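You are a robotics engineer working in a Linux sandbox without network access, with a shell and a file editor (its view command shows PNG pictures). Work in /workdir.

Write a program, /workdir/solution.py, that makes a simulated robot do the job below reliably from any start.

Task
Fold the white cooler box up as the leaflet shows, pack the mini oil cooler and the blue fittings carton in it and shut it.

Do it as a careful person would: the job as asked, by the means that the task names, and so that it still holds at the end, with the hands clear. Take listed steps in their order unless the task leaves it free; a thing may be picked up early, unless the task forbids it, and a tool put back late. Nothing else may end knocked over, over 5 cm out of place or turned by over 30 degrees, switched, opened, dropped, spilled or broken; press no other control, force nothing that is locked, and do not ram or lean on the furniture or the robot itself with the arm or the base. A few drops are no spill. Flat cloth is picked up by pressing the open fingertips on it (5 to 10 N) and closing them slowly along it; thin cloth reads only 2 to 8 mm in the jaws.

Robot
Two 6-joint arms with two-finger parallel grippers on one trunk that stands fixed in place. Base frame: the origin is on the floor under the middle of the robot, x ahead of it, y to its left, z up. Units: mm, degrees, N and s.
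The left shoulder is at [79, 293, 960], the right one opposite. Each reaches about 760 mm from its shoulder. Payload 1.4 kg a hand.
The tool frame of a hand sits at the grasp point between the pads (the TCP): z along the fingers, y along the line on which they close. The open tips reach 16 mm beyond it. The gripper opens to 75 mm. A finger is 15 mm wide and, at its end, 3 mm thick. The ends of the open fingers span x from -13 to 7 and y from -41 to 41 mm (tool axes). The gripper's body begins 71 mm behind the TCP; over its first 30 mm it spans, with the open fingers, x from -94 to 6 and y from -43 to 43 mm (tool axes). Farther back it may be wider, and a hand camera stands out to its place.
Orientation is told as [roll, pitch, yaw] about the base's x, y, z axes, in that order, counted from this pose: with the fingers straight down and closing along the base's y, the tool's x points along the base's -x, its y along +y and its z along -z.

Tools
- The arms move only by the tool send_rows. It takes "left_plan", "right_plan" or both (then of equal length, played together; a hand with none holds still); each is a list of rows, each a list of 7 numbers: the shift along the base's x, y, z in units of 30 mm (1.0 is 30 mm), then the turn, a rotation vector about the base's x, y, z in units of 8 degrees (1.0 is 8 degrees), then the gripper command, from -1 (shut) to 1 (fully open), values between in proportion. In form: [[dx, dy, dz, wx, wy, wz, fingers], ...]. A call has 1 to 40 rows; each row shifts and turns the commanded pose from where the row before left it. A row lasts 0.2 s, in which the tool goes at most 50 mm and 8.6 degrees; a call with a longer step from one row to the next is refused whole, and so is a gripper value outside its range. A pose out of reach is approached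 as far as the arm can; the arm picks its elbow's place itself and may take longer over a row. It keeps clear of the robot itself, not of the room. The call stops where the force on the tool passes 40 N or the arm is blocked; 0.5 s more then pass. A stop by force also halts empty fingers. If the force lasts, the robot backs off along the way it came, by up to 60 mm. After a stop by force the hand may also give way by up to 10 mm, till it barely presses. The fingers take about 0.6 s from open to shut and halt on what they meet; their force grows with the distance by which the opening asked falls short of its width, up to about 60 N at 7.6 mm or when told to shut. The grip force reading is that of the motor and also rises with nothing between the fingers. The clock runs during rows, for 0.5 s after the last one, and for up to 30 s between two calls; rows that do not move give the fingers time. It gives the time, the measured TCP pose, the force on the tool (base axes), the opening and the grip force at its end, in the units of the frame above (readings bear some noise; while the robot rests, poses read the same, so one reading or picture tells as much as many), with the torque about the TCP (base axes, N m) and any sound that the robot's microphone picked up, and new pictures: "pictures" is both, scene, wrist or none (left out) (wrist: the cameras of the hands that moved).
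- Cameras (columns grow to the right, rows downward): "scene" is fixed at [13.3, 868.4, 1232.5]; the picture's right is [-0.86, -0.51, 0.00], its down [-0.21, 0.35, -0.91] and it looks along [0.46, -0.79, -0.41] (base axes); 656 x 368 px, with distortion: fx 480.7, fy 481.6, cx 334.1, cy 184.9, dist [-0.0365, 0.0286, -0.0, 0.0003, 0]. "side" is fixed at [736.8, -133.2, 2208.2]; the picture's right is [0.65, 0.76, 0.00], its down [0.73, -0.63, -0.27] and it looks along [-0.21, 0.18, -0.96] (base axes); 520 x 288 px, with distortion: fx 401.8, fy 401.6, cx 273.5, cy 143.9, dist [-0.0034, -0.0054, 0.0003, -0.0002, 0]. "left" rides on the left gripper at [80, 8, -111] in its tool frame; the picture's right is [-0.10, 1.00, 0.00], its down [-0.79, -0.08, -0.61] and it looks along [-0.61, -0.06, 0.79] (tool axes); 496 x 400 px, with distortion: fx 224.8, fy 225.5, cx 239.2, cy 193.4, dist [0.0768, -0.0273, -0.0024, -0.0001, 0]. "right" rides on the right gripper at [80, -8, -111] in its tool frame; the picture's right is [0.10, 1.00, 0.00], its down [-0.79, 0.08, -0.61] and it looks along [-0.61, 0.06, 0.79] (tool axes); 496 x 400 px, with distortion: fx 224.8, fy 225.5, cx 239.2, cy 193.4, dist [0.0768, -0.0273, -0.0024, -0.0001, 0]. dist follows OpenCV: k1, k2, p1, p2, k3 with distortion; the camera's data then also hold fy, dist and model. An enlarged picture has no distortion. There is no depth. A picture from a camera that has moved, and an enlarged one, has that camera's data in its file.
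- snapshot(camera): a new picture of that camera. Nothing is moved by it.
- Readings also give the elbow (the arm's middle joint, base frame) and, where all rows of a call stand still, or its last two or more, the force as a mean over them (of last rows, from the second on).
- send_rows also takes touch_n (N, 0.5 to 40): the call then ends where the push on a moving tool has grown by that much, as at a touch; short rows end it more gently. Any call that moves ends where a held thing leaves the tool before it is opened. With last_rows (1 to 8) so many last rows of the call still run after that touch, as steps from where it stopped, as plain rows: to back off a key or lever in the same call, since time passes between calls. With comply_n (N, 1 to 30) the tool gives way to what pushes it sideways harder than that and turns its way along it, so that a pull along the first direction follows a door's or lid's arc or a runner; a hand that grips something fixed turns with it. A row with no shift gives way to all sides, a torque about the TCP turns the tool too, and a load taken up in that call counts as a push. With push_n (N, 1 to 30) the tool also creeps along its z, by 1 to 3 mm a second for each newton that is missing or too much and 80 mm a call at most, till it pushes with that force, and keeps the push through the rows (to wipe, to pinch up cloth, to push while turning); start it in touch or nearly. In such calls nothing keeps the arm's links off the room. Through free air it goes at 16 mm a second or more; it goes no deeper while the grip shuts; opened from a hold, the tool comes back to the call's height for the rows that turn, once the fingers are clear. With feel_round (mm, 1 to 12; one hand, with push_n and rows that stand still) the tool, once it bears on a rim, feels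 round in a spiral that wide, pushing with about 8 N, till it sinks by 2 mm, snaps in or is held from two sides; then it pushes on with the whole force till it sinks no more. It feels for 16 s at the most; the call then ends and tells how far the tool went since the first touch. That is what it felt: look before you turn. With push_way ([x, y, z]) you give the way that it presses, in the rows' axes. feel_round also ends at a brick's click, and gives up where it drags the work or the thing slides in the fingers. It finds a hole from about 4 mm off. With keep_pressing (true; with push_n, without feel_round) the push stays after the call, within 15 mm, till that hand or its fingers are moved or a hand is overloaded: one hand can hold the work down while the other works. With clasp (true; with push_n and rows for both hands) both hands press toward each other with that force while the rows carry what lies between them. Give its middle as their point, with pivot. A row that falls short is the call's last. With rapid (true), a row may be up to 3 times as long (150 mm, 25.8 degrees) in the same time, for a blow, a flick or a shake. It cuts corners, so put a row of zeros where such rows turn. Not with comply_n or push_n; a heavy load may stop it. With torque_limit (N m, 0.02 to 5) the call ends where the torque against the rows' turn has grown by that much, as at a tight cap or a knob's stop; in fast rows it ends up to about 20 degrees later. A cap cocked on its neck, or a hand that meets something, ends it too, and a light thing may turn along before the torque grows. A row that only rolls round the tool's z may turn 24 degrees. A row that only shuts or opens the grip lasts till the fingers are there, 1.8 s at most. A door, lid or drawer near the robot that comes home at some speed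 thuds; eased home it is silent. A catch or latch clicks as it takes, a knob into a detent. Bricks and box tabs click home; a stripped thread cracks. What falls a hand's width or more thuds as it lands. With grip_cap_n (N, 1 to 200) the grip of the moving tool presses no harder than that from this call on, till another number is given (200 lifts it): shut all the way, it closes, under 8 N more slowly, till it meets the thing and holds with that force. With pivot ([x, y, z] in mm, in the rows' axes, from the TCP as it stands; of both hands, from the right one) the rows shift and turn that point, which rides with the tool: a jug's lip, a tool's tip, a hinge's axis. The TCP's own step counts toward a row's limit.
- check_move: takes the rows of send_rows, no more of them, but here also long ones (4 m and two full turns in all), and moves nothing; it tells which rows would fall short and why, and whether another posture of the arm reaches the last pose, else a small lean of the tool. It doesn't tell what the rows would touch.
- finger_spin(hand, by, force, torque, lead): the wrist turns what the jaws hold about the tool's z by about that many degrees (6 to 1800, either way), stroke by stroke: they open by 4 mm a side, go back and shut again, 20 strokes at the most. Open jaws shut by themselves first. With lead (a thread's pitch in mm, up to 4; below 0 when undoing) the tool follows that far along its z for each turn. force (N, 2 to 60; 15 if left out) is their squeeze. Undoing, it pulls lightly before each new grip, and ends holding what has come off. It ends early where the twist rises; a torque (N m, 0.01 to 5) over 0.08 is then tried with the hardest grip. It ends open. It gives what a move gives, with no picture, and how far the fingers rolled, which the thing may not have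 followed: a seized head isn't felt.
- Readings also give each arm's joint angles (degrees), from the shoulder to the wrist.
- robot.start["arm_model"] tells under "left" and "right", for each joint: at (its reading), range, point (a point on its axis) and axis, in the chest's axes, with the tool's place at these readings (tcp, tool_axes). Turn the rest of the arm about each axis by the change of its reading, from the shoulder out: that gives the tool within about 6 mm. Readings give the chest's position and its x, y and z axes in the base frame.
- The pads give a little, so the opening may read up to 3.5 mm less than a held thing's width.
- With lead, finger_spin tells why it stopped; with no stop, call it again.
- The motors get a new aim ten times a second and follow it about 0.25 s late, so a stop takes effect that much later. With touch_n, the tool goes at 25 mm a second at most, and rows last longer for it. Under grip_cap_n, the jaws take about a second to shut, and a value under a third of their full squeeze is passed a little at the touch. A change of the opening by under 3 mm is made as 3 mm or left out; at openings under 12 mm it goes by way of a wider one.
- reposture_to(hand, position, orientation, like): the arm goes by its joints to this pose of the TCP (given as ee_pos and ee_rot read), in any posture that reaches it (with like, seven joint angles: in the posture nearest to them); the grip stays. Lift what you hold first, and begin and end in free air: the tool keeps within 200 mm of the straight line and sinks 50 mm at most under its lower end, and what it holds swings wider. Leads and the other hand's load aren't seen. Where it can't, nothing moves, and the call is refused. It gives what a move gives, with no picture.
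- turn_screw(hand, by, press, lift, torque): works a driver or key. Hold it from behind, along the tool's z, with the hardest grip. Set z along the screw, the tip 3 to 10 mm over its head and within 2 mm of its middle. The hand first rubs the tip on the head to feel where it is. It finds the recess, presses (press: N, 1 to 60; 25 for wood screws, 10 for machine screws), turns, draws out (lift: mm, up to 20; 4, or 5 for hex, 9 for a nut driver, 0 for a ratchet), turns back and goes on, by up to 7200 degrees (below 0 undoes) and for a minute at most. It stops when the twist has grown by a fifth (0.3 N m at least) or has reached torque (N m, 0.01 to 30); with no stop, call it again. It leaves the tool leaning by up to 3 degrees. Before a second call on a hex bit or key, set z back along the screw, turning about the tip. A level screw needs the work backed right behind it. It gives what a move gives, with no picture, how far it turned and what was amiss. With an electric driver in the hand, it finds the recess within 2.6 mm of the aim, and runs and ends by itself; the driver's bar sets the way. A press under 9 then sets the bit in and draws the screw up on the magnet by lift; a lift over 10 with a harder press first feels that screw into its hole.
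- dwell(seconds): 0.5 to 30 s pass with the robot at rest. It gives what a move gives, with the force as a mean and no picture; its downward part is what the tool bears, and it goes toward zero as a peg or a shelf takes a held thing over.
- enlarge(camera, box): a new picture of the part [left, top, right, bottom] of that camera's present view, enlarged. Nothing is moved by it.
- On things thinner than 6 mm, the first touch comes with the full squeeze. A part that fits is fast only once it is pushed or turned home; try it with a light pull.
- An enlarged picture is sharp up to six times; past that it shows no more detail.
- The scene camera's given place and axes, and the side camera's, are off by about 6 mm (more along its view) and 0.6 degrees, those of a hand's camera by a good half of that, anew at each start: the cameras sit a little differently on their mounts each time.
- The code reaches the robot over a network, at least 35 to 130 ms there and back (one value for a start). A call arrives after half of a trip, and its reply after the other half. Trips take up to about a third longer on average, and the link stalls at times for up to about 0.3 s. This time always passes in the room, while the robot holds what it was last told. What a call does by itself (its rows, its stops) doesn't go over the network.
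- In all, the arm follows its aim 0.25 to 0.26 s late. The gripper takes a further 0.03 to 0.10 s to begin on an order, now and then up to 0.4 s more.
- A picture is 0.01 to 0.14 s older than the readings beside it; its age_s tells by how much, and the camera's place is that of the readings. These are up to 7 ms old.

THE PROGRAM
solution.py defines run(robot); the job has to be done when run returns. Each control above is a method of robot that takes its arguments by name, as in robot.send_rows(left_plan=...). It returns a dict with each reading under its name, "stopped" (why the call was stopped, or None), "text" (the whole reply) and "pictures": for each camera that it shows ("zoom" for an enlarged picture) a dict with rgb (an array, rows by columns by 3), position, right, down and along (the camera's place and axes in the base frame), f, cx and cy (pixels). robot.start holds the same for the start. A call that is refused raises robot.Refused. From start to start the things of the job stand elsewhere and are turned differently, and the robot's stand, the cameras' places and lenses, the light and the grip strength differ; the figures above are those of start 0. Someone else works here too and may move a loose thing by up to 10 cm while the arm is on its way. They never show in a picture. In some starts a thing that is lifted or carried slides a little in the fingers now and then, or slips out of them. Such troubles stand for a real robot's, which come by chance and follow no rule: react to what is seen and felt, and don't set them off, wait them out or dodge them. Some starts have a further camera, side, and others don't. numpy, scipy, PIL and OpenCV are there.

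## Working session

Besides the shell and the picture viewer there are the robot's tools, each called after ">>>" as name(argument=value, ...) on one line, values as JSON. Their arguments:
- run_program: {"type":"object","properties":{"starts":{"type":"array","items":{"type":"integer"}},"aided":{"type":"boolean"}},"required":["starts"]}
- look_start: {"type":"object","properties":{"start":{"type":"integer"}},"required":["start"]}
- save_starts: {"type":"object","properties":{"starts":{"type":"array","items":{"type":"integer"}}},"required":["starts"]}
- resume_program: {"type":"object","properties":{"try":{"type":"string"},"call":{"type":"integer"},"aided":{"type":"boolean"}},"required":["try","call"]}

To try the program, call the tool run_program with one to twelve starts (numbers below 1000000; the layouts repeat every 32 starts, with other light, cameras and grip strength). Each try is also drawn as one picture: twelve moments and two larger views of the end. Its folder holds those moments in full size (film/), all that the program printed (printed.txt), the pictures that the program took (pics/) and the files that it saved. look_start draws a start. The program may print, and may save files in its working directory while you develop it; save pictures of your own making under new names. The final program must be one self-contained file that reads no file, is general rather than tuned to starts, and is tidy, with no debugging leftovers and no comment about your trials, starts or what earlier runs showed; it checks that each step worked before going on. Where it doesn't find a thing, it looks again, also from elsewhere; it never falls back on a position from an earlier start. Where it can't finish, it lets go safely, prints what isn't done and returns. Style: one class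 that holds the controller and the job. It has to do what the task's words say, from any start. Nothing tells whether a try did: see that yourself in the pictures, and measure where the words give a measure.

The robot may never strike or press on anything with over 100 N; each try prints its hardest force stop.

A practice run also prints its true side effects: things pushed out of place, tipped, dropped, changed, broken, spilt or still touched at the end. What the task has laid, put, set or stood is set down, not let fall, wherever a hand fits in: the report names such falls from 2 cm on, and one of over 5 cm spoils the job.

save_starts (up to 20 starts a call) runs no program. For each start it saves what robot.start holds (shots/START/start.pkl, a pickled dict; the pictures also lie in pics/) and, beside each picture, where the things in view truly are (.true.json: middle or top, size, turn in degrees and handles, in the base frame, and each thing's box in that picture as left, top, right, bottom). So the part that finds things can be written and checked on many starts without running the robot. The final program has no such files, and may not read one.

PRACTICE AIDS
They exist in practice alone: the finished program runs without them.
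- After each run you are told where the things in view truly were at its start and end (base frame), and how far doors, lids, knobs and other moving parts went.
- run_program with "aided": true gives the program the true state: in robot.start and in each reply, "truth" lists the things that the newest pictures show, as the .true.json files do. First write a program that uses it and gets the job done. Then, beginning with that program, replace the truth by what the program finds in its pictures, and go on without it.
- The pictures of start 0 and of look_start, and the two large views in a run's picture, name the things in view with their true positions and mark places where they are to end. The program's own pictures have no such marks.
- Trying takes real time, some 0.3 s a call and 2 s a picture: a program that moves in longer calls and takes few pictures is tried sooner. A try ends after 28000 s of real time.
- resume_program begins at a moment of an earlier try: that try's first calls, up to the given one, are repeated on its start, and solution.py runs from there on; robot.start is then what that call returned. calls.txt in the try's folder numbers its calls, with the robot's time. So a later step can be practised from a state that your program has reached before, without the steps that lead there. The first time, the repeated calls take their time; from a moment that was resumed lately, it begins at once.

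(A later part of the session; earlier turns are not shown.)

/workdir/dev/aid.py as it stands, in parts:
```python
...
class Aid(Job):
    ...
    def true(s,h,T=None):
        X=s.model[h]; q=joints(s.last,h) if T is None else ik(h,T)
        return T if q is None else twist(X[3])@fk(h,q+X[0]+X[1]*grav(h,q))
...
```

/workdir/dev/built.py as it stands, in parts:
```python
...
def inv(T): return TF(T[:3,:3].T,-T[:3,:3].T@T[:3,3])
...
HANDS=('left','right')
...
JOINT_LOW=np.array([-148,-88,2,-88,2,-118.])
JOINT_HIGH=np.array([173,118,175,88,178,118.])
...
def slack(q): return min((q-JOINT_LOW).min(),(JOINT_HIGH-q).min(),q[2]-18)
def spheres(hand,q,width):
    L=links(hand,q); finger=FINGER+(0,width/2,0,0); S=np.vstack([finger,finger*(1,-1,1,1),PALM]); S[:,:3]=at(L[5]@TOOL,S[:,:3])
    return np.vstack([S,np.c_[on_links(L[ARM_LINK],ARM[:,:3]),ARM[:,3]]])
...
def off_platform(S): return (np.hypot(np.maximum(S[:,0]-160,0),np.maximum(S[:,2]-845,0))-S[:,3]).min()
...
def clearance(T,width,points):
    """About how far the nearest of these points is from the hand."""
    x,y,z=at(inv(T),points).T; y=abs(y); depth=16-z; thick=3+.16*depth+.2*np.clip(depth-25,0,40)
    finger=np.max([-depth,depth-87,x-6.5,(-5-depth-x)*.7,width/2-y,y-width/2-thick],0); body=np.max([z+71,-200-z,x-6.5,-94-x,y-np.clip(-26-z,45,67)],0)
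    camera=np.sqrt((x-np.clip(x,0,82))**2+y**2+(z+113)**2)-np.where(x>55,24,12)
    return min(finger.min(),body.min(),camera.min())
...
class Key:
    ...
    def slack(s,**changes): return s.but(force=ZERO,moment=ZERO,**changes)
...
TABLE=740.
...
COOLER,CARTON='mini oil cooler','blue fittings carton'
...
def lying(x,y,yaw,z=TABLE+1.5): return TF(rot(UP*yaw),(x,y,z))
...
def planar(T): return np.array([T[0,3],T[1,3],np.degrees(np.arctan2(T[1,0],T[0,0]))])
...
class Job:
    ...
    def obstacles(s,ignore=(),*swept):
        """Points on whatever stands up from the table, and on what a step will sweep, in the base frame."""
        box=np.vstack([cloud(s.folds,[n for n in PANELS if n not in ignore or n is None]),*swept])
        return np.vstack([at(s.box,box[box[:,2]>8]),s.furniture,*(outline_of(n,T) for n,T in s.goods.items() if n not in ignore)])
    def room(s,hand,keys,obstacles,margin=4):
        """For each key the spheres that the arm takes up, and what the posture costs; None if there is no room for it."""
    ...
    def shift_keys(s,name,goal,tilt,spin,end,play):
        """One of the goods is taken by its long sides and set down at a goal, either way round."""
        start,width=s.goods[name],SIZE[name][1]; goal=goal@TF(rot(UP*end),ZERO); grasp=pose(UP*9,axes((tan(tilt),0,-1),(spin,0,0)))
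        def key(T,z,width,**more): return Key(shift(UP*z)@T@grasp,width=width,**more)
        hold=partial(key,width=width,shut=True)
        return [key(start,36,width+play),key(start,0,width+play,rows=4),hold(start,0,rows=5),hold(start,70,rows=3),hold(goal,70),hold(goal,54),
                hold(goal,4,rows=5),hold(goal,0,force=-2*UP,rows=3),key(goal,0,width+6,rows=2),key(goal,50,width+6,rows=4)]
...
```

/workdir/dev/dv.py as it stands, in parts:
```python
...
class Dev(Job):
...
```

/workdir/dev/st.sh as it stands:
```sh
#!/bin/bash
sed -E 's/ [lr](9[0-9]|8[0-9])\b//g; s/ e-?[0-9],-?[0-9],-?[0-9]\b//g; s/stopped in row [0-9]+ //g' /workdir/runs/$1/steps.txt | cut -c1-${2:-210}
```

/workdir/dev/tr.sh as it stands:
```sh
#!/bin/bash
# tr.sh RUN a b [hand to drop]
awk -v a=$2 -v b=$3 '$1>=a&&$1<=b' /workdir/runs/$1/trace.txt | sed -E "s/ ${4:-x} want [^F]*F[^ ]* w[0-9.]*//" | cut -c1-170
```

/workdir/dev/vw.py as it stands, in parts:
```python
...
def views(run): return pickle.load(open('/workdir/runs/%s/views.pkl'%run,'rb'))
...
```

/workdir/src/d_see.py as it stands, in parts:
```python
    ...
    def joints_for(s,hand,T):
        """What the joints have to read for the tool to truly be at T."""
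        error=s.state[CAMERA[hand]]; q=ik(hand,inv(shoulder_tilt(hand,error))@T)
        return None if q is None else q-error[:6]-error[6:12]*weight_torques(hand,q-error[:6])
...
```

```bash
cd /workdir; for n in 1 2 5 7; do echo == $n; dev/st.sh 075_start$n 230; done
```

```text
== 1
 ffl1 ffr1 mini@700,-159,753,-178,0 blue@406,-182,753,-140,0 edges 300,-320 B459,56,17 e9,-13,-2 [16 t15]
 >355,75,-50 >428,-20,-46 >355,75,-50 shiftblu:R(0,-1,0,24) blue!12 blue@371,-232,753,-140,0 TROUBLE(things have moved) B459,56,17 e8,-13,-2 [19 t26]
 slid to 409,51,-17 B411,57,-16 e12,-13,-2 [28 t41]
 l63 r78 slid to 355,75,-50 B352,78,-49 e12,-9,-2 [37 t55]
 nipRS:R(48,0,1,50) STOP48((right hand): the held thing lef) TROUBLE((right hand): the held) B350,81,-50 e13,-10,-1 RS20+1 [51 t75]
 turnRS:R(0,-12,1,15) B357,80,-52 e13,-9,-2 RS84-2 [67 t104]
 >365,150,-90 carry:R(RS,20,15,-1) B353,157,-88 e15,-10,-1 [79 t118]
 nipLS:L(0,0,-1,50) l73 B353,154,-88 e14,-9,-1 LS25-0 [94 t140]
 turnLS:L(0,12,-1,15) B355,157,-87 e13,-8,-1 LS84-0 [107 t165]
 >352,35,9 carry:R(RS,20,30,-1) B344,44,10 e14,-9,-1 [119 t183]
 earRF:R(-12,1,0,152) r75 r75 B345,44,10 e12,-9,-1 RF87+0 [138 t216]
 earLF:R(0,-1,28,152) r58 B344,43,10 e11,-8,-1 LF87-0 [158 t255]
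 earLB:L(-12,-1,28,152) l59 l45 l74 B345,44,10 e11,-7,-1 LB88+1 [177 t295]
 earRB:L(0,1,0,152) l58 l65 B342,45,13 e12,-8,-1 RB84+0 [198 t335]
 nipWT:R(26,-7,1,42) B339,49,14 e12,-9,-1 IW8-7 WT8+6 [211 t356]
 nipWT:R(26,0,1,42) B338,53,13 e12,-9,-1 IW20-20 WT9+17 RF80+7 [222 t374]
 hoistWT:R(22,-30,1,15,75) B339,52,13 e12,-9,-1 IW22-22 WT10+19 FW37-0 RF86-1 [242 t409]
 roll:R(0,0,-1) l65 r67 r67 HEARD(click, click) DECIDE(90,80,99) r69 B341,51,13 e13,-7,-1 LS89-2 LF90+1 IW101-2 WT78+2 FW90-1 RF90+0 RS89+1 [281 t470]
 dragmin:R(0,40,45) r0! mini@700,-159,753,-178,0 r0! r0! mini@620,-121,753,-177,0 l72 r66 B341,51,13 e12,-7,-1 [294 t500]
 shiftmin:R(36,-1,0,24) r0! mini@620,-121,753,-177,0 r0! mini@335,73,756,-167,0 B341,51,13 e13,-7,-1 [311 t524]
 shiftblu:R(0,-1,0,24) r64 blue!12 blue@351,-259,753,-140,0 TROUBLE(things have moved) r68 B341,51,13 e12,-7,-1 [314 t527]
 shiftblu:R(0,-1,0,24) r62 blue@351,-259,753,-140,0 r49! r74 blue@326,18,756,-167,0 B341,51,13 e13,-7,-1 [333 t550]
 >528,70,54 carry:L(RS,20,-15,1) l47 l61 l73 B506,76,54 e19,-9,-1 [346 t568]
 nipRW:L(0,0,-1,50) l64 TROUBLE(things have moved) B506,76,54 e15,-9,-1 [349 t570]
 nipRW:L(20,0,-1,50) B506,76,53 e13,-9,-1 RW5-1 [362 t591]
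 nipRW:L(-20,0,-1,50) l71 l74 B506,76,54 e13,-9,-1 RW28-1 [377 t612]
 turnRW:L(0,12,-1,28) B528,94,58 e11,-14,-2 RW98+0 [389 t636]
 nipLW:L(0,0,1,50) l69 B529,94,57 e12,-12,-1 LW21+0 [404 t658]
 turnLW:L(0,0,1,15) l61 B530,95,61 e12,-11,-1 LW98+0 [420 t685]
 nipTK:L(0,0,1,34) B530,95,61 e14,-11,-1 TK0+6 [434 t707]
 nipTK:L(0,0,-1,34) l74 B531,95,61 e12,-11,-1 [449 t732]
 nipTK:L(30,0,1,34) l74 l70 B531,95,61 e13,-13,-1 TK20-20 [462 t756]
 nipTK:L(30,0,-1,34) l79 l63 B531,95,61 e13,-12,-1 TK30-2 [475 t780]
 turnTK:L(30,-12,-1,15) l72 l64 TROUBLE(left hand out of reach, approached as fa) l72 B531,95,61 e13,-12,-1 [487 t793]
 turnTK:L(0,-22,-1,15) l66 l38 B523,87,59 e15,-11,-1 TK52-2 [503 t816]
 >410,50,10 carry:R(LS,-25,-15,-1) r78 r67 B400,59,11 e11,-11,-1 [518 t838]
 liftTK:L(0,15,-1,0.72) r62 l75 B401,54,10 e11,-10,-1 BW26+0 TK44+6 [537 t872]
 push:L(0,0,-90,32) r71 tuck:R(0,12,-1) stop:L(0,0,-1) l74 r66 DECIDE(48,40,54) r58 B400,53,11 e11,-11,-1 BW48-0 LID42+0 TK63-8 [586 t942]
 push:L(0,15,-90,32) r57 l70 tuck:R(0,12,-1) stop:L(0,0,-1) l70 r66 DECIDE(49,41,58) r65 B403,52,13 e11,-10,-2 [636 t1019]
 push:L(0,0,-90,40) r64 tuck:R(0,12,-1) stop:L(0,0,-1) l69 r5! DECIDE(88,93,86) r39! B405,51,14 e10,-11,-1 LS89-11 BW86+1 LID80+13 TK91-5 FW90-11 RB89-1 [683 t1096]
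 DONE
== 2
 ffl1 ffr0 ffr1 r0! mini@420,-91,753,22,0 blue@328,9,753,11,0 edges 220,-200 B399,226,-41 e-10,7,1 [18 t15]
 >380,215,-105 >375,215,-80 >375,215,-80 shiftblu:R(0,-1,0,24) blue@328,9,753,11,0 blue@304,-44,753,59,0 B399,226,-41 [35 t45]
 slid to 375,215,-80 B391,202,-80 [44 t60]
 nipLS:L(0,0,-1,50) B391,202,-80 LS6-1 [55 t80]
 nipLS:L(48,0,-1,50) B392,200,-80 LS29-0 [68 t100]
 turnLS:L(48,12,-1,15) B392,203,-80 LS83-1 [80 t124]
 >380,215,-105 carry:L(LS,20,0,-1) l63 B385,208,-105 [92 t139]
 nipRS:L(0,0,1,50) l79 STOP100((left hand): the held thing left) TROUBLE((left hand): the held ) l0! B388,213,-106 RS19-2 [106 t157]
 turnRS:L(0,-22,1,15) B393,208,-107 RS85-0 RF-5+5 RB-5+5 [120 t184]
 >352,35,9 shiftmin:R(24,-1,0,24) mini@420,-91,753,22,0 mini@578,-150,753,-2,0 B393,208,-107 RB-5+5 [140 t210]
 shiftblu:R(24,-1,0,24) r76 blue@304,-44,753,59,0 r66 blue@561,-50,753,-1,0 B393,208,-107 RB-5+5 [160 t236]
 carry:R(RS,20,30,-1) r79 r77 B355,26,8 RB-5+5 [174 t255]
 earRF:R(-12,1,0,152) r59 r54 B355,26,8 RF87-0 RB-5+5 [190 t289]
 earLF:R(0,-1,28,152) B354,26,8 LF88+0 RB-5+5 [208 t326]
 earLB:R(0,-1,0,152) r76 r76 B354,26,8 LB87-0 RB-5+5 [227 t367]
 earRB:L(0,1,0,152) l54 l35 B356,27,8 RB87+1 [242 t402]
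 nipWT:R(26,-7,1,42) B355,30,8 WT10+3 IW4-4 [253 t422]
 nipWT:R(26,0,1,42) B355,32,8 WT12+8 IW11-11 [264 t440]
 hoistWT:R(0,0,1,15,75) l78 r74 r73 B355,32,8 FW38+1 WT14+9 IW12-11 [284 t474]
 roll:R(20,0,-1) r68 r71 HEARD(click, click) DECIDE(90,80,99) r77 B356,32,9 LS89-1 FW90+0 WT78+2 IW100-2 RS89+1 RF90+0 [317 t522]
 shiftmin:R(24,-1,0,24) r0! mini@578,-150,753,-2,0 r0! mini@353,53,756,10,0 B356,32,9 [336 t550]
 shiftblu:R(24,-1,0,24) r0! blue@561,-50,753,-1,0 r0! r73 blue@340,-3,756,8,0 B356,30,9 [352 t569]
 >528,70,54 carry:L(RS,20,-15,1) l68 l62 B523,55,51 e2,10,1 [363 t587]
 nipRW:L(0,0,-1,50) l62 B523,55,51 e1,12,2 RW4+2 [375 t606]
 nipRW:L(20,0,-1,50) B523,54,51 e1,12,1 RW26+0 [388 t625]
 turnRW:L(0,12,-1,28) B527,56,51 RW94+0 [402 t650]
 nipLW:L(0,0,1,50) l67 B527,56,51 LW4+0 [417 t672]
 nipLW:L(20,0,1,50) B528,56,50 e-1,10,1 LW27+0 [428 t690]
 turnLW:L(-20,0,1,15) l72 l52 B528,59,51 e1,11,1 LW94+0 [444 t719]
 nipTK:L(0,0,1,42) B528,59,51 e3,11,1 [457 t740]
 nipTK:L(0,0,-1,34) l64 l79 B527,60,51 TK6+2 [470 t765]
 nipTK:L(0,0,1,34) l63 l63 B528,59,51 e3,10,1 TK21+2 [485 t792]
 turnTK:L(30,0,-1,15) l61 l60 l66 B531,57,50 TK50-0 [499 t816]
 >410,50,10 carry:R(LS,20,0,-1) r71 r68 r66 B414,45,9 [514 t840]
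 liftRW:L(0,0,-1,0.15) r68 l74 r78 B414,45,9 BW26+2 [531 t869]
 push:L(0,0,-90,32) r73 l78 tuck:R(0,12,-1) stop:L(0,0,-1) r72 DECIDE(88,93,86) B414,48,10 BW87+0 RS90+7 LID95+0 TK84+2 [575 t940]
 DONE
== 5
 ffl1 ffr1 mini@445,-208,753,168,0 blue@324,-217,753,-93,0 edges 245,-300 B435,35,21 [16 t16]
 >355,75,-50 >375,90,-102+via >355,75,-50 slid to 389,45,-15 B409,39,-10 [25 t37]
 slid to 355,75,-50 B372,62,-49 [34 t51]
 nipRS:R(48,0,1,50) B372,61,-49 [47 t72]
 nipRS:R(0,0,1,42) r64 B372,59,-49 RS5+0 [59 t92]
 nipRS:R(48,-7,1,50) B371,60,-49 RS27-0 [72 t112]
 turnRS:R(0,-22,1,15) B378,61,-49 RS83-1 [85 t137]
 >375,90,-102+via carry:R(RS,20,15,-1) B330,73,-76 [98 t153]
 carry:L(RS,20,0,-1) B377,95,-102 [113 t171]
 nipLS:L(0,0,-1,50) B377,96,-102 LS6-1 [126 t190]
 nipLS:L(48,0,-1,50) B378,93,-102 LS29-0 [138 t209]
 turnLS:L(0,12,-1,15) B380,94,-101 LS83-0 [150 t234]
 >352,35,9 carry:R(RS,0,30,-1) r79 r71 B354,30,9 [165 t254]
 earRF:R(-24,1,0,152) r70 B355,30,9 RS84-1 RF88-0 [183 t290]
 earLF:R(0,-1,28,152) r68 B354,30,9 LF88-0 [201 t325]
 earLB:R(0,-1,0,152) r74 B353,30,8 LB86-0 [217 t363]
 earRB:L(0,1,0,152) l70 l70 B354,30,8 RB87+0 [235 t401]
 nipWT:R(26,-7,1,42) B349,35,11 WT6-1 [247 t422]
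 nipWT:R(26,0,1,42) B349,37,11 WT13+4 IW6-5 RF82+5 [259 t441]
 hoistWT:R(-22,0,1,15,75) r78 r79 B350,37,11 FW38+2 IW7-7 RF86-0 [277 t472]
 roll:R(20,0,-1) l73 r65 r57 HEARD(click, click) DECIDE(90,80,99) r74 B350,37,11 LS89-1 FW90-0 RS89+1 WT79+1 IW100-1 RF90+0 [314 t532]
 shiftmin:R(0,-1,0,24) r0! mini@445,-208,753,168,0 r0! mini@348,61,756,-168,0 B350,37,11 [330 t557]
 shiftblu:R(0,1,180,24) r0! blue@324,-217,753,-93,0 r0! r65 blue@336,3,756,-168,0 B350,37,11 [348 t580]
 >528,70,54 carry:L(RS,20,-15,1) l56 l51 B525,58,53 [361 t599]
 nipRW:L(0,0,-1,50) l75 l62 l77 B525,58,53 [376 t622]
 nipRW:L(20,0,-1,50) B525,57,53 RW27+0 [389 t641]
 turnRW:L(0,12,-1,28) B529,57,53 RW95-0 [402 t666]
 nipLW:L(0,0,1,50) l72 B529,57,53 LW3-2 [415 t687]
 nipLW:L(20,0,1,50) B530,57,52 LW27-0 [427 t705]
 turnLW:L(-20,0,1,15) l73 l64 B529,57,52 LW94-0 [440 t732]
 nipTK:L(0,0,1,34) l76 B529,57,52 TK6+2 [455 t755]
 nipTK:L(0,0,1,42) B529,57,52 TK26-0 [468 t775]
 turnTK:L(0,-12,-1,15) l58 TROUBLE(left hand out of reach, approached as fa) l42 B529,57,52 [474 t788]
 turnTK:L(30,-12,-1,15) l71 l61 B530,58,53 TK51-1 [486 t808]
 >410,50,10 carry:R(LS,20,0,-1) r76 r61 r65 B412,49,10 [499 t827]
 liftTK:L(0,15,-1,0.72) l77 r72 B413,49,10 BW26+0 TK46+5 [519 t861]
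 push:L(0,0,-90,32) r68 l78 tuck:R(0,12,-1) stop:L(0,0,-1) r74 DECIDE(88,93,86) B412,53,10 BW87-0 LID95+2 TK84+2 RS90+7 [561 t927]
 DONE
== 7
 ffl1 ffr0 ffr1 mini@518,-102,753,15,0 blue@274,-141,753,8,0 edges 200,-205 B361,72,-53 [18 t16]
 >355,75,-50 >365,150,-90 >365,150,-90 slid to 365,150,-90 B370,144,-90 [27 t37]
 nipLS:L(0,0,-1,50) B370,145,-90 [40 t57]
 nipLS:L(48,0,-1,50) B371,146,-90 LS5-0 [55 t78]
 nipLS:L(0,7,-1,50) B371,146,-90 LS30+0 [66 t96]
 turnLS:L(0,12,-1,15) B374,145,-90 LS83-0 [79 t120]
 >380,215,-105 carry:L(LS,20,0,-1) l79 B379,206,-106 [89 t133]
 nipRS:L(0,0,1,50) B381,210,-106 RS14-1 [104 t154]
 nipRS:L(48,0,1,50) B383,212,-107 RS34-1 [119 t175]
 turnRS:L(0,-12,1,15) B386,209,-107 RS84-1 [134 t201]
 >352,35,9 shiftmin:R(24,-1,0,24) mini@518,-102,753,15,0 mini@581,-131,753,0,0 B386,209,-107 e12,5,1 [154 t226]
 dragblu:R(0,15,0) r17 blue@274,-141,753,8,0 r40 r24 blue!15 blue!120 blue!15 blue@278,-139,753,8,0 B386,209,-107 [169 t248]
 dragblu:R(0,15,0) r46 blue@278,-139,753,8,0 r76 blue!15 blue!120 blue!15 blue@289,-133,753,9,0 B386,209,-107 [182 t268]
 dragblu:L(0,15,0) blue@289,-133,753,9,0 l70 TROUBLE(left hand out of reach, approached as fa) l66 blue@290,-134,753,9,0 B386,209,-107 [192 t284]
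 dragblu:R(0,15,0) r75 blue@290,-134,753,9,0 r68 blue!15 blue!120 blue!15 blue@304,-126,753,9,0 B386,209,-107 [208 t307]
 dragblu:L(0,15,0) blue@304,-126,753,9,0 l70 blue@412,-93,753,10,0 e-12,-2,-1 B386,209,-107 [221 t328]
 shiftblu:R(24,-1,0,24) r68 blue@412,-93,753,10,0 blue@531,-52,753,-1,0 B386,209,-107 [239 t352]
 carry:R(RS,20,30,-1) B342,29,7 e17,7,1 [254 t371]
 earRF:R(-24,1,0,152) l56 r75 r67 B342,29,7 e10,6,1 RF87-0 [272 t403]
 earLF:R(0,-1,28,152) r72 B341,29,7 e10,6,1 LF88-0 [293 t442]
 earLB:R(0,-1,0,152) r66 B341,29,7 LB88+1 [311 t481]
 earRB:L(0,1,0,152) l71 l73 B341,29,7 RB88+1 [331 t520]
 nipWT:R(26,-7,1,42) B340,31,8 WT8+5 IW6-6 [342 t538]
 nipWT:R(26,0,1,34) r71 B340,33,8 WT7+8 IW10-10 [355 t558]
 hoistWT:R(0,0,1,15,75) r67 B341,32,8 FW38+1 WT9+7 IW10-10 [372 t587]
 roll:R(20,12,-1) l65 HEARD(click, click) DECIDE(90,80,99) B342,32,8 e11,8,1 LS89-2 LF90-0 FW90+1 WT79+1 RS89+1 IW100-1 RF90+0 [420 t658]
 shiftmin:R(24,-1,0,24) r0! mini@581,-131,753,0,0 r0! mini@346,58,756,10,0 B342,32,8 e11,7,1 [438 t684]
 shiftblu:R(24,-1,0,24) r0! blue@531,-52,753,-1,0 r0! blue@324,0,756,8,0 B342,30,8 e10,7,1 [455 t704]
 >528,70,54 carry:L(RS,-25,-30,1) l78 B512,54,52 e10,12,1 [466 t722]
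 nipRW:L(0,0,-1,50) l46 B512,54,52 e10,12,1 [481 t744]
 nipRW:L(20,0,-1,50) B513,53,53 e10,12,1 RW27+0 [496 t765]
 turnRW:L(0,22,-1,15) B516,51,52 e10,11,1 RW94-0 [509 t790]
 nipLW:L(0,0,1,50) B516,51,52 e8,10,1 LW6-1 [522 t810]
 nipLW:L(20,0,1,50) B516,51,52 e8,11,1 LW31-0 [535 t829]
 turnLW:L(-20,0,1,15) l77 l64 B515,52,53 e10,12,2 LW95-0 [548 t854]
 nipTK:L(0,0,1,34) TROUBLE(left hand out of reach, approached as fa) B515,52,53 e9,12,1 [560 t868]
 nipTK:L(0,0,-1,34) B515,52,53 e9,12,1 [575 t893]
 nipTK:L(0,0,1,42) B515,52,53 e10,13,1 [588 t916]
 nipTK:L(30,0,1,42) B515,52,53 e9,12,1 [600 t935]
 nipTK:L(30,0,-1,34) l78 l65 B516,51,53 e10,12,1 TK10-7 [614 t959]
 nipTK:L(0,7,1,34) TROUBLE(left hand out of reach, approached as fa) B513,53,53 e9,11,1 TK10-9 [625 t975]
 nipTK:L(0,7,-1,34) l77 B514,53,53 e9,11,1 TK17-1 [640 t1000]
 >535,25,53 carry:L(LS,20,-15,1) B521,13,52 e11,10,1 [655 t1021]
 UNFINISHED Unfinished('fold the flap TK')
```

```bash
cd /workdir; dev/tr.sh 075_start1 544 586 | cut -c1-160; echo; dev/tr.sh 075_start1 655 683 | cut -c1-160
```

```text
544 t882 r want 0,-69,47 at -0,-69,44 F1,2,-12 w0.0 |  B401,54,10 t0
545 t884 l want -0,270,78 at -0,271,78 F-0,0,-1 w0.0 r want 0,-69,47 at -0,-68,44 F-1,1,-12 w0.0 |  B401,54,10 t0
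547 t885 l want -0,270,78 at -1,271,77 F-0,1,-0 w0.0 r want -0,-68,47 at -0,-68,44 F-0,2,-12 w0.0 |  B401,54,10 t0
548 t886 l want -0,270,78 at -1,270,76 F-0,0,1 w0.0 |  B401,54,10 t0
549 t887 l want -0,270,78 at -1,270,77 F-2,0,0 w0.0 |  B401,54,10 t0
550 t891 l want -0,-0,88 at 1,3,88 F2,-3,-2 w0.0 r want -0,-68,47 at -0,-67,45 F-1,3,-13 w0.0 | LB90 BW91 LID59 TK50 RB90 B401,54,10 t0
551 t894 r want -0,-67,132 at 3,-64,137 F-3,0,0 w56.9 | FW90 B401,54,10 t0
553 t895 r want -0,-67,115 at 4,-65,120 F0,0,-2 w56.9 |  B401,54,10 t0
554 t896 r want -0,-67,115 at -1,-68,112 F3,1,-0 w56.9 |  B401,54,10 t0
555 t897 r want -0,-67,115 at -1,-68,113 F-0,0,1 w56.9 |  B401,54,10 t0
556 t898 r want -0,-69,99 at -0,-73,96 F0,-1,-1 w56.9 | LID62 TK54 RF90 B401,54,10 t0
557 t901 l want -0,88,5 at 1,90,5 F-0,-0,-0 w0.0 | LF90 B401,54,10 t0
558 t902 l want -0,88,5 at -2,88,3 F1,0,-1 w0.0 |  B401,54,10 t0
559 t903 l want -0,88,5 at 1,88,5 F1,0,1 w0.0 |  B401,54,10 t0
560 t905 l want -0,75,-2 at 5,79,-2 F-1,-2,-16 w0.0 |  B401,54,10 t0
561 t907 r want -0,-60,87 at -1,-59,86 F3,5,-1 w56.9 | LB89 BW84 LID69 TK77 RB89 B401,56,10 t0
563 t909 r want -0,-57,82 at 1,-54,80 F-1,2,-1 w51.5 | LID70 TK90 B401,56,10 t0
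564 t910 r want -0,-57,82 at 1,-55,80 F1,3,-1 w51.5 |  B401,56,10 t0
565 t910 r want -0,-57,82 at 1,-55,81 F-0,3,-2 w51.5 |  B401,56,10 t0
566 t911 r want -0,-57,82 at 1,-55,81 F0,3,-1 w51.5 |  B401,56,10 t0
567 t913 r want -0,-54,74 at 1,-50,75 F-2,3,-1 w46.1 | LID72 TK104 B400,56,10 t0
568 t914 r want -0,-54,74 at 1,-51,75 F-3,2,-2 w46.1 |  B400,56,10 t0
569 t914 r want -0,-54,74 at 1,-51,74 F-2,2,-2 w46.1 |  B400,56,10 t0
570 t915 r want -0,-54,74 at 1,-52,73 F-1,2,-0 w46.1 |  B400,56,10 t0
571 t917 r want -0,-55,60 at 1,-50,65 F0,3,-1 w44.3 | LID74 TK110 B400,56,10 t0
572 t918 r want -0,-55,60 at 1,-50,64 F-2,2,-6 w44.3 |  B400,56,10 t0
573 t919 r want -0,-55,60 at 0,-51,63 F2,4,-4 w44.3 |  B400,56,10 t0
574 t920 r want -0,-55,60 at 1,-51,63 F1,2,-5 w44.3 |  B400,56,10 t0
575 t922 r want -0,-16,57 at 3,-10,75 F2,0,-11 w48.2 | TK94 B400,56,10 t0
576 t924 l want 3,90,120 at 4,90,120 F1,1,1 w0.0 |  B400,56,10 t0
577 t926 l want 6,275,158 at 8,275,156 F-2,1,1 w0.0 |  B401,56,10 t0
578 t928 r want -0,-17,46 at 2,-11,72 F3,1,-22 w54.4 | TK64 B401,56,10 t0
580 t939 r want -0,-17,91 at -0,-25,95 F2,1,0 w54.4 | BW89 LID64 B400,53,11 t0
581 t940 r want -0,-17,126 at -2,-27,119 F1,-0,1 w54.4 | BW84 LID60 B400,53,11 t0
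582 t942 l want -73,136,239 at -71,136,241 F-1,-1,2 w74.9 r want -128,-199,239 at -132,-214,234 F-2,-1,-1 w74.9 | LB88 BW48 LID42 RB85 B400,53,11 t0

655 t1058 l want 0,88,5 at 0,89,8 F-1,0,-2 w0.0 |  B403,52,13 t0
656 t1058 l want 0,88,5 at -0,88,5 F-0,0,-1 w0.0 |  B403,52,13 t0
657 t1061 l want 0,75,-2 at 1,78,-2 F0,-0,-16 w0.0 |  B403,52,12 t0
658 t1063 r want -0,-60,87 at -5,-61,85 F4,3,-2 w57.2 | LID69 TK78 B403,52,13 t0
660 t1064 r want 0,-57,82 at -4,-54,79 F0,3,-2 w51.8 | LID70 TK91 B403,52,13 t0
661 t1065 r want 0,-57,82 at -3,-54,81 F4,3,-1 w51.8 |  B403,52,13 t0
662 t1066 r want 0,-57,82 at -2,-54,81 F0,0,-1 w51.8 |  B403,53,13 t0
663 t1067 r want 0,-57,82 at -2,-54,81 F-1,2,-1 w51.8 |  B403,53,13 t0
664 t1068 r want 0,-54,74 at -2,-49,73 F-1,2,-2 w46.1 | LID72 TK106 B403,53,13 t0
665 t1069 r want 0,-54,74 at -2,-50,72 F0,2,-1 w46.1 |  B403,53,13 t0
666 t1070 r want 0,-54,74 at -2,-50,73 F2,2,-1 w46.1 |  B403,53,13 t0
667 t1070 r want 0,-54,74 at -2,-50,75 F3,2,-2 w46.1 | TK104 B403,53,13 t0
668 t1072 r want 0,-55,60 at -1,-53,62 F1,2,-1 w46.1 | BW85 LID77 B403,53,13 t0
669 t1072 r want 0,-55,60 at -2,-53,61 F3,3,-2 w46.1 |  B403,53,13 t0
670 t1073 r want 0,-55,60 at -2,-53,61 F1,3,-2 w46.1 |  B403,53,13 t0
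671 t1074 r want 0,-55,60 at -2,-53,61 F2,2,-2 w46.1 |  B403,53,13 t0
672 t1076 r want 0,-16,57 at 1,-15,66 F5,-0,-5 w49.7 | BW86 LID80 TK92 B404,53,13 t0
673 t1079 l want 1,92,120 at 1,93,121 F-1,1,1 w0.0 |  B404,53,13 t0
674 t1080 l want 15,280,158 at 15,280,159 F1,0,1 w0.0 |  B404,53,13 t0
675 t1082 r want 0,-17,46 at 1,-14,64 F2,-2,-16 w52.6 |  B404,53,13 t0
677 t1093 r want 0,-17,91 at 9,-28,93 F-0,0,1 w52.6 | BW86 TK91 B405,51,14 t0
678 t1094 r want 0,-17,126 at 10,-28,130 F2,2,1 w52.6 |  B405,51,14 t0
679 t1096 l want -69,144,239 at -66,142,239 F-1,1,-1 w74.9 r want -137,-189,239 at -130,-203,243 F-1,-0,-0 w74.5 |  B405,51,14 t0
```

```bash
cd /workdir; dev/tr.sh 075_start5 533 561 | cut -c1-160; grep -n -i "out of reach" runs/075_start5/calls.txt | head -3 | cut -c1-400; dev/tr.sh 075_start5 469 474
```

```text
533 t884 r want -0,-67,131 at -1,-66,131 F0,0,-0 w56.4 | FW90 B413,49,10 t0
535 t885 r want -0,-67,114 at 0,-66,116 F-0,0,-1 w56.4 |  B413,49,10 t0
536 t886 r want -0,-67,114 at -3,-69,109 F-0,0,0 w56.4 |  B413,49,10 t0
537 t887 r want -0,-67,114 at 1,-67,113 F-0,-1,1 w56.4 |  B413,49,10 t0
538 t888 r want 0,-68,98 at 2,-72,95 F1,-1,-1 w56.4 | LID64 TK54 B413,49,10 t0
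539 t892 l want 0,88,5 at -0,88,6 F-0,-1,-1 w0.0 | TK55 LF90 RF90 B413,49,10 t0
540 t894 l want 0,75,-2 at -3,79,-5 F1,-1,-18 w0.0 |  B413,49,10 t0
541 t896 r want 0,-60,87 at -0,-59,88 F-0,2,-0 w56.7 | LB89 BW84 LID69 TK76 RB89 B412,50,10 t0
543 t898 r want 0,-57,82 at -0,-51,82 F-1,2,-1 w51.0 | TK91 B412,53,10 t0
544 t899 r want 0,-57,82 at -0,-52,82 F-1,2,-1 w51.0 |  B412,53,10 t0
545 t900 r want 0,-57,82 at 0,-53,82 F2,3,-2 w51.0 | TK90 B412,53,10 t0
546 t901 r want 0,-57,82 at 0,-54,82 F1,2,-1 w51.0 | TK86 B412,53,10 t0
547 t902 r want -0,-54,74 at -0,-53,73 F-1,3,-2 w45.5 | LID73 TK94 B412,53,10 t0
548 t903 r want -0,-54,74 at -0,-53,73 F1,3,-2 w45.5 |  B412,53,10 t0
549 t904 r want 0,-55,60 at 0,-54,61 F-2,2,-2 w45.5 | LID78 B412,53,10 t0
550 t907 r want 0,-16,57 at 2,-16,58 F1,0,-1 w48.9 | BW86 LID86 TK91 B412,53,10 t0
551 t909 l want 0,91,120 at 0,92,118 F0,-0,2 w0.0 |  B412,53,10 t0
552 t911 l want 10,270,158 at 11,270,158 F-2,1,1 w0.0 |  B412,53,10 t0
553 t913 r want 0,-17,46 at 1,-22,41 F-0,-1,-8 w54.9 | BW89 LID94 TK86 B412,53,10 t0
555 t924 r want 0,-17,91 at -0,-25,91 F1,1,0 w54.9 | BW87 LID95 TK84 B412,53,10 t0
556 t925 r want 0,-17,126 at -0,-26,124 F3,1,1 w54.9 |  B412,53,10 t0
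557 t927 l want -71,132,239 at -70,131,239 F-2,0,0 w74.9 r want -131,-203,239 at -132,-214,239 F-2,-1,-1 w74.9 |  B412,53,10 t0
469 t782 l want -0,283,72 at -1,283,71 F0,-0,-1 w21.6 r want -401,-103,158 at -401,-103,158 F-0,0,0 w39.8 |  B529,57,52 t0
471 t785 l want 0,282,25 at -2,283,36 F-1,-0,-2 w21.6 |  B529,57,52 t0
472 t786 l want 0,302,60 at -8,286,35 F0,0,-0 w25.7 |  B529,57,52 t0
473 t788 l want -8,286,72 at -7,286,71 F1,-0,1 w25.7 |  B529,57,52 t0
```

```bash
cd /workdir && cat > dev/goods.py <<'E'
from vw import *
for run in sys.argv[1:]:
    last=None; out=[]
    for r in views(run):
        if r['tb'] is None or len(r['tg'])<2 or r['tf'].get('FW',0)<85: continue
        P=np.array([planar(inv(lying(*r['tb']))@lying(g[0],g[1],g[3])) for g in(r['tg'][COOLER],r['tg'][CARTON])]); P[:,2]=(P[:,2]+90)%180-90
        if abs(P[:,:2]).max()<100 and(last is None or abs(P-last).max()>3): out.append('%d %s'%(r['n'],P.round().astype(int).tolist())); last=P
    print(run,' | '.join(out))
E
cd dev; python3 goods.py 075_start1 075_start2 075_start5 072_start0 072_start3 072_start4; cd ..; dev/tr.sh 075_start1 518 537
```

```text
075_start1 333 [[-1, 23, 0], [-22, -28, 0]] | 389 [[18, 23, 0], [50, -29, 0]] | 584 [[15, 23, 1], [50, -26, 0]] | 634 [[15, 25, 1], [49, -29, -1]]
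075_start2 352 [[1, 26, -1], [-21, -30, -1]]
075_start5 348 [[3, 24, 1], [-20, -31, 1]]
072_start0 376 [[1, 25, -1], [-26, -28, 0]]
072_start3 387 [[4, 23, 0], [-20, -29, 0]]
072_start4 380 [[0, 23, 0], [-23, -29, 0]]
519 t846 l want 0,282,72 at 1,282,69 F1,0,-0 w25.9 r want -26,-30,71 at -25,-30,76 F-1,-1,0 w0.0 |  B400,59,11 t0
522 t850 r want -26,-30,42 at -27,-31,42 F-1,-1,-1 w0.0 |  B400,59,11 t0
523 t850 r want -26,-30,42 at -29,-32,36 F2,1,-0 w0.0 |  B400,59,11 t0
524 t851 r want -26,-30,42 at -26,-30,41 F-0,-1,1 w0.0 |  B400,59,11 t0
525 t854 r want -26,-30,28 at -44,-47,4 F-1,-2,-6 w0.0 |  B400,58,11 t0
526 t854 l want -0,282,39 at -0,282,39 F-1,-0,-1 w25.9 r want -26,-30,28 at -44,-46,4 F-3,-2,-4 w0.0 |  B400,58,11 t0
528 t856 l want 0,281,40 at 0,282,38 F-1,-1,1 w25.9 r want -25,-30,28 at -44,-46,4 F-1,-3,-5 w0.0 |  B400,58,11 t0
529 t857 l want 0,281,40 at 2,282,42 F0,-0,1 w25.9 |  B400,58,11 t0
530 t858 l want 0,281,40 at 2,282,42 F1,-1,-1 w25.9 |  B400,57,11 t0
531 t859 l want 0,263,16 at -1,261,16 F1,-1,-0 w25.9 r want -25,-30,28 at -44,-46,4 F-1,-2,-4 w0.0 |  B400,57,11 t0
532 t863 l want -0,128,183 at -0,129,184 F2,-4,1 w2.5 r want -25,-30,28 at -47,-46,1 F-1,-2,-5 w0.0 | BW59 LID12 TK30 B401,54,10 t0
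534 t870 l want 0,226,147 at 2,226,148 F-1,-0,0 w22.0 r want -25,-30,28 at -47,-47,1 F-1,-1,-7 w0.0 | BW26 LID0 TK44 B401,54,10 t0
535 t872 r want -25,-30,138 at -22,-31,140 F2,0,1 w0.0 |  B401,54,10 t0
```

```bash
cd /workdir; dev/tr.sh 075_start1 378 389 r; echo;  dev/tr.sh 075_start5 390 402 r; echo; dev/tr.sh 075_start1 404 420 r | tail -7; echo; dev/tr.sh 075_start1 488 503 r | tail -7
```

```text
378 t616 l want 118,195,71 at 118,194,71 F3,-1,0 w22.0 |  B506,76,54 t0
380 t618 l want 118,195,26 at 117,195,25 F1,-0,-0 w22.0 |  B506,76,54 t0
382 t619 l want 118,195,25 at 117,195,25 F3,-2,0 w22.0 |  B506,76,54 t0
383 t620 l want 107,195,9 at 108,195,13 F-1,1,1 w22.0 |  B506,76,54 t0
384 t624 l want 73,195,13 at 72,190,17 F2,1,-6 w2.2 | RW138 B512,75,53 t0
385 t626 l want 70,195,8 at 63,192,3 F5,-2,-26 w6.1 | RW164 B512,75,53 t0
387 t636 l want 81,195,48 at 84,197,50 F0,-1,0 w20.2 | RW98 B528,94,58 t0
388 t636 l want 81,195,71 at 84,196,73 F1,-0,1 w20.2 |  B528,94,58 t0

390 t644 l want 118,195,71 at 118,193,72 F2,-2,-1 w21.6 |  B525,57,53 t0
392 t646 l want 118,195,25 at 118,195,27 F1,1,-1 w21.6 |  B525,57,53 t0
393 t647 l want 118,195,25 at 117,195,25 F0,1,-0 w21.6 |  B525,57,53 t0
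395 t648 l want 118,195,25 at 118,196,24 F2,-1,0 w21.6 |  B525,57,53 t0
396 t649 l want 107,195,9 at 107,196,9 F-1,1,0 w21.6 |  B525,57,53 t0
397 t654 l want 73,195,12 at 72,194,15 F1,1,-6 w1.8 | RW138 B529,56,53 t0
398 t656 l want 70,195,8 at 64,194,1 F2,1,-24 w6.5 | RW160 B529,56,53 t0
400 t666 l want 81,195,48 at 81,195,47 F-0,-1,1 w20.0 | RW95 B529,57,53 t0
401 t666 l want 81,195,71 at 82,195,71 F1,0,1 w20.0 |  B529,57,53 t0

412 t666 l want -122,195,23 at -121,198,26 F1,2,-6 w22.0 |  B529,94,57 t0
413 t667 l want -122,195,23 at -121,198,26 F2,3,-4 w22.0 |  B529,94,57 t0
414 t668 l want -106,195,10 at -112,194,9 F6,0,-6 w21.6 |  B529,94,57 t0
415 t673 l want -71,195,14 at -71,188,18 F-2,-3,-8 w2.2 | LW140 B532,94,60 t0
416 t674 l want -68,195,9 at -62,187,3 F-2,-2,-27 w5.8 | LW165 B532,94,60 t0
418 t684 l want -81,195,51 at -85,190,46 F-0,-0,0 w20.2 | LW98 B530,95,61 t0
419 t685 l want -81,195,72 at -84,191,68 F1,1,0 w20.2 |  B530,95,61 t0

495 t804 l want 0,282,26 at -4,284,27 F1,-2,-6 w21.6 |  B531,95,61 t0
496 t805 l want 0,282,26 at -4,284,27 F0,-3,-6 w21.6 |  B531,95,61 t0
497 t806 l want 0,267,13 at 8,261,13 F0,-0,-1 w21.6 |  B533,94,61 t0
498 t810 l want 0,248,22 at 10,246,16 F-1,-2,-1 w2.2 | LID1 TK92 B530,88,59 t0
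499 t811 l want 0,247,22 at 9,244,16 F-1,-2,-0 w2.2 | TK95 B531,86,59 t0
501 t816 l want 0,277,44 at 1,279,41 F1,1,1 w19.8 | LID0 TK52 B523,87,59 t0
502 t816 l want 0,277,71 at 8,274,72 F0,-0,0 w19.8 |  B523,87,59 t0
```

```bash
cd /workdir; dev/tr.sh 075_start7 157 166 x; dev/tr.sh 075_start7 198 204 x; dev/tr.sh 075_start7 212 220 x; dev/tr.sh 075_start1 286 291 x; grep -n "^47[01] \|^ *47[01]" runs/075_start5/calls.txt | cut -c1-300; ls runs/075_start5
```

```text
157 t234 r want 370,-5,38 at 368,-1,45 F-0,-0,-2 w0.0 |  B386,209,-107 t0
158 t235 r want 370,-5,38 at 371,-4,38 F-1,-2,-1 w0.0 |  B386,209,-107 t0
160 t236 r want 370,-5,38 at 372,-6,37 F-0,-0,-0 w0.0 |  B386,209,-107 t0
161 t237 r want 370,-5,38 at 369,-5,41 F-1,0,2 w0.0 |  B386,209,-107 t0
162 t238 r want 370,-5,38 at 371,-4,39 F0,0,-1 w0.0 |  B386,209,-107 t0
163 t243 r want 315,67,24 at 323,66,12 F1,0,-1 w0.0 |  B386,209,-107 t0
164 t244 r want 323,66,12 at 332,59,-0 F-1,0,-7 w0.0 |  B386,209,-107 t0
165 t246 r want 323,66,69 at 323,70,74 F-1,2,1 w0.0 |  B386,209,-107 t0
199 t295 r want 360,9,38 at 360,10,41 F-0,0,0 w0.0 |  B386,209,-107 t0
200 t296 r want 360,9,38 at 359,10,40 F-1,-0,-2 w0.0 |  B386,209,-107 t0
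201 t297 r want 360,9,38 at 359,9,38 F-0,-0,-0 w0.0 |  B386,209,-107 t0
202 t302 r want 305,80,24 at 318,74,7 F-0,0,0 w0.0 |  B386,209,-107 t0
203 t303 r want 318,74,7 at 323,70,-0 F0,-0,-10 w0.0 |  B386,209,-107 t0
204 t305 r want 318,74,70 at 319,74,65 F0,-0,1 w0.0 |  B386,209,-107 t0
212 t317 l want 346,20,38 at 345,18,33 F-2,-1,0 w0.0 |  B386,209,-107 t0
213 t318 l want 346,20,38 at 345,18,35 F0,1,0 w0.0 |  B386,209,-107 t0
215 t319 l want 346,20,38 at 345,18,36 F1,1,0 w0.0 |  B386,209,-107 t0
216 t320 l want 346,20,38 at 345,20,37 F0,-0,-0 w0.0 |  B386,209,-107 t0
217 t321 l want 346,20,38 at 347,19,39 F-1,-0,0 w0.0 |  B386,209,-107 t0
218 t326 l want 293,93,24 at 283,106,22 F1,-2,-9 w0.0 |  B386,209,-107 t0
219 t327 l want 283,106,22 at 282,109,22 F-1,-3,-13 w0.0 |  B386,209,-107 t0
220 t328 l want 283,106,69 at 283,111,75 F-2,-3,-0 w0.0 |  B386,209,-107 t0
287 t489 r want 297,-290,38 at 297,-291,37 F-0,-0,-0 w0.0 |  B341,51,13 t0
288 t494 r want 222,-240,24 at 219,-237,21 F1,-0,-14 w0.0 |  B341,51,13 t0
289 t495 r want 219,-237,21 at 218,-237,21 F2,1,-13 w0.0 |  B341,51,13 t0
290 t496 r want 219,-237,69 at 218,-239,65 F-1,0,1 w0.0 |  B341,51,13 t0
470:470 782.0 s snapshot
471:471 785.4 s send_rows
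calls.txt
film
film.png
jl.pkl
pics
printed.txt
snaps.pkl
solution.py
steps.txt
trace.txt
views.pkl
```

```bash
cd /workdir && cat > /tmp/a.py <<'E'
import sys; sys.path.insert(0,'/workdir/dev'); import build
from dv import *
s=Dev(None,('075_start7',154)); name=CARTON
print(planar(s.goods[name]),planar(s.goods[COOLER]),s.edges)
ob=s.obstacles([name])
for h in HANDS:
  for spin in(1,-1):
    o=''
    for tilt in(-48,-36,-24,-12,0,12,24,36,48):
        K=s.shift_keys(name,lying(530,-52,0,TABLE),tilt,spin,0,24); why='ok'
        for i,k in enumerate(K[:4]):
            q=s.joints_for(h,k.T)
            if q is None: why='far%d'%i
            elif slack(q)<4: why='j%d.%d'%(np.argmin(np.minimum(q-JOINT_LOW,JOINT_HIGH-q)),i)
            elif off_platform(spheres(h,q,k.width))<3: why='plat%d'%i
            elif clearance(k.T,k.width,ob)<4: why='obs%d'%i
            elif not s.room(h,[k],ob): why='tab%d'%i
            if why!='ok': break
        o+=' %d:%s'%(tilt,why)
    print(h,spin,o)
E
OMP_NUM_THREADS=1 python3 /tmp/a.py; for n in $(seq 0 19); do python3 - <<E
import json,glob
T={}
for f in glob.glob('/workdir/shots/$n/pics/*.true.json'):
    for t in json.load(open(f))['things']: T[t['name']]=t
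print($n,[(k[:4],[int(v) for v in T[k]['centre'][:2]],int(T[k]['yaw'])) for k in ('white cooler box','mini oil cooler','blue fittings carton') if k in T])
E
done
```

```text
[ 286.  -139.     9.3] [ 599.  -123.     2.5] [ 200. -205.]
left 1  -48:far0 -36:far0 -24:j5.0 -12:ok 0:ok 12:plat1 24:plat0 36:plat0 48:plat0
left -1  -48:far0 -36:far0 -24:far0 -12:tab0 0:ok 12:plat1 24:plat1 36:plat0 48:plat0
right 1  -48:j5.0 -36:j5.0 -24:j5.0 -12:j5.0 0:j5.0 12:j5.0 24:j5.0 36:j5.0 48:j5.0
right -1  -48:j3.0 -36:j3.0 -24:ok -12:ok 0:ok 12:plat1 24:plat1 36:plat0 48:plat0
0 [('whit', [494, 169], -20), ('mini', [511, -96], -24), ('blue', [360, -95], -100)]
1 [('whit', [459, 56], 17), ('mini', [700, -159], -178), ('blue', [406, -182], -140)]
2 [('whit', [399, 226], -40), ('mini', [420, -91], 22), ('blue', [328, 9], 11)]
3 [('whit', [465, 88], -75), ('mini', [471, -151], 165), ('blue', [305, -159], -102)]
4 [('whit', [341, 77], -64), ('mini', [477, -191], 104), ('blue', [317, -184], 137)]
5 [('whit', [435, 35], 21), ('mini', [445, -208], 168), ('blue', [324, -217], -93)]
6 [('whit', [446, 154], -60), ('mini', [528, -81], -8), ('blue', [380, -93], 128)]
7 [('whit', [361, 72], -53), ('mini', [518, -102], 15), ('blue', [274, -141], 8)]
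8 [('whit', [404, 26], -110), ('mini', [570, -300], -175), ('blue', [412, -202], 175)]
9 [('whit', [516, 170], 23), ('mini', [491, -57], 168), ('blue', [334, -89], 156)]
10 [('whit', [433, -16], -72), ('mini', [583, -263], 40), ('blue', [413, -254], 122)]
11 [('whit', [401, 101], -122), ('mini', [316, -157], 82), ('blue', [491, -129], -38)]
12 [('whit', [423, 30], 4), ('mini', [604, -92], -137), ('blue', [522, -220], 86)]
13 [('whit', [382, 23], -27), ('mini', [566, -169], 166), ('blue', [400, -263], 25)]
14 [('whit', [422, 74], -113), ('mini', [533, -186], -86), ('blue', [416, -210], -94)]
15 [('whit', [382, 125], -98), ('mini', [443, -175], -5), ('blue', [327, -108], -174)]
16 [('whit', [476, 266], -44), ('mini', [638, 54], 161), ('blue', [484, -6], 121)]
17 [('whit', [469, 152], -56), ('mini', [601, -51], -41), ('blue', [453, -112], -2)]
18 [('whit', [453, 164], -51), ('mini', [629, -194], 5), ('blue', [643, -86], 10)]
19 [('whit', [488, 207], -83), ('mini', [542, -76], -28), ('blue', [369, -22], -58)]
```

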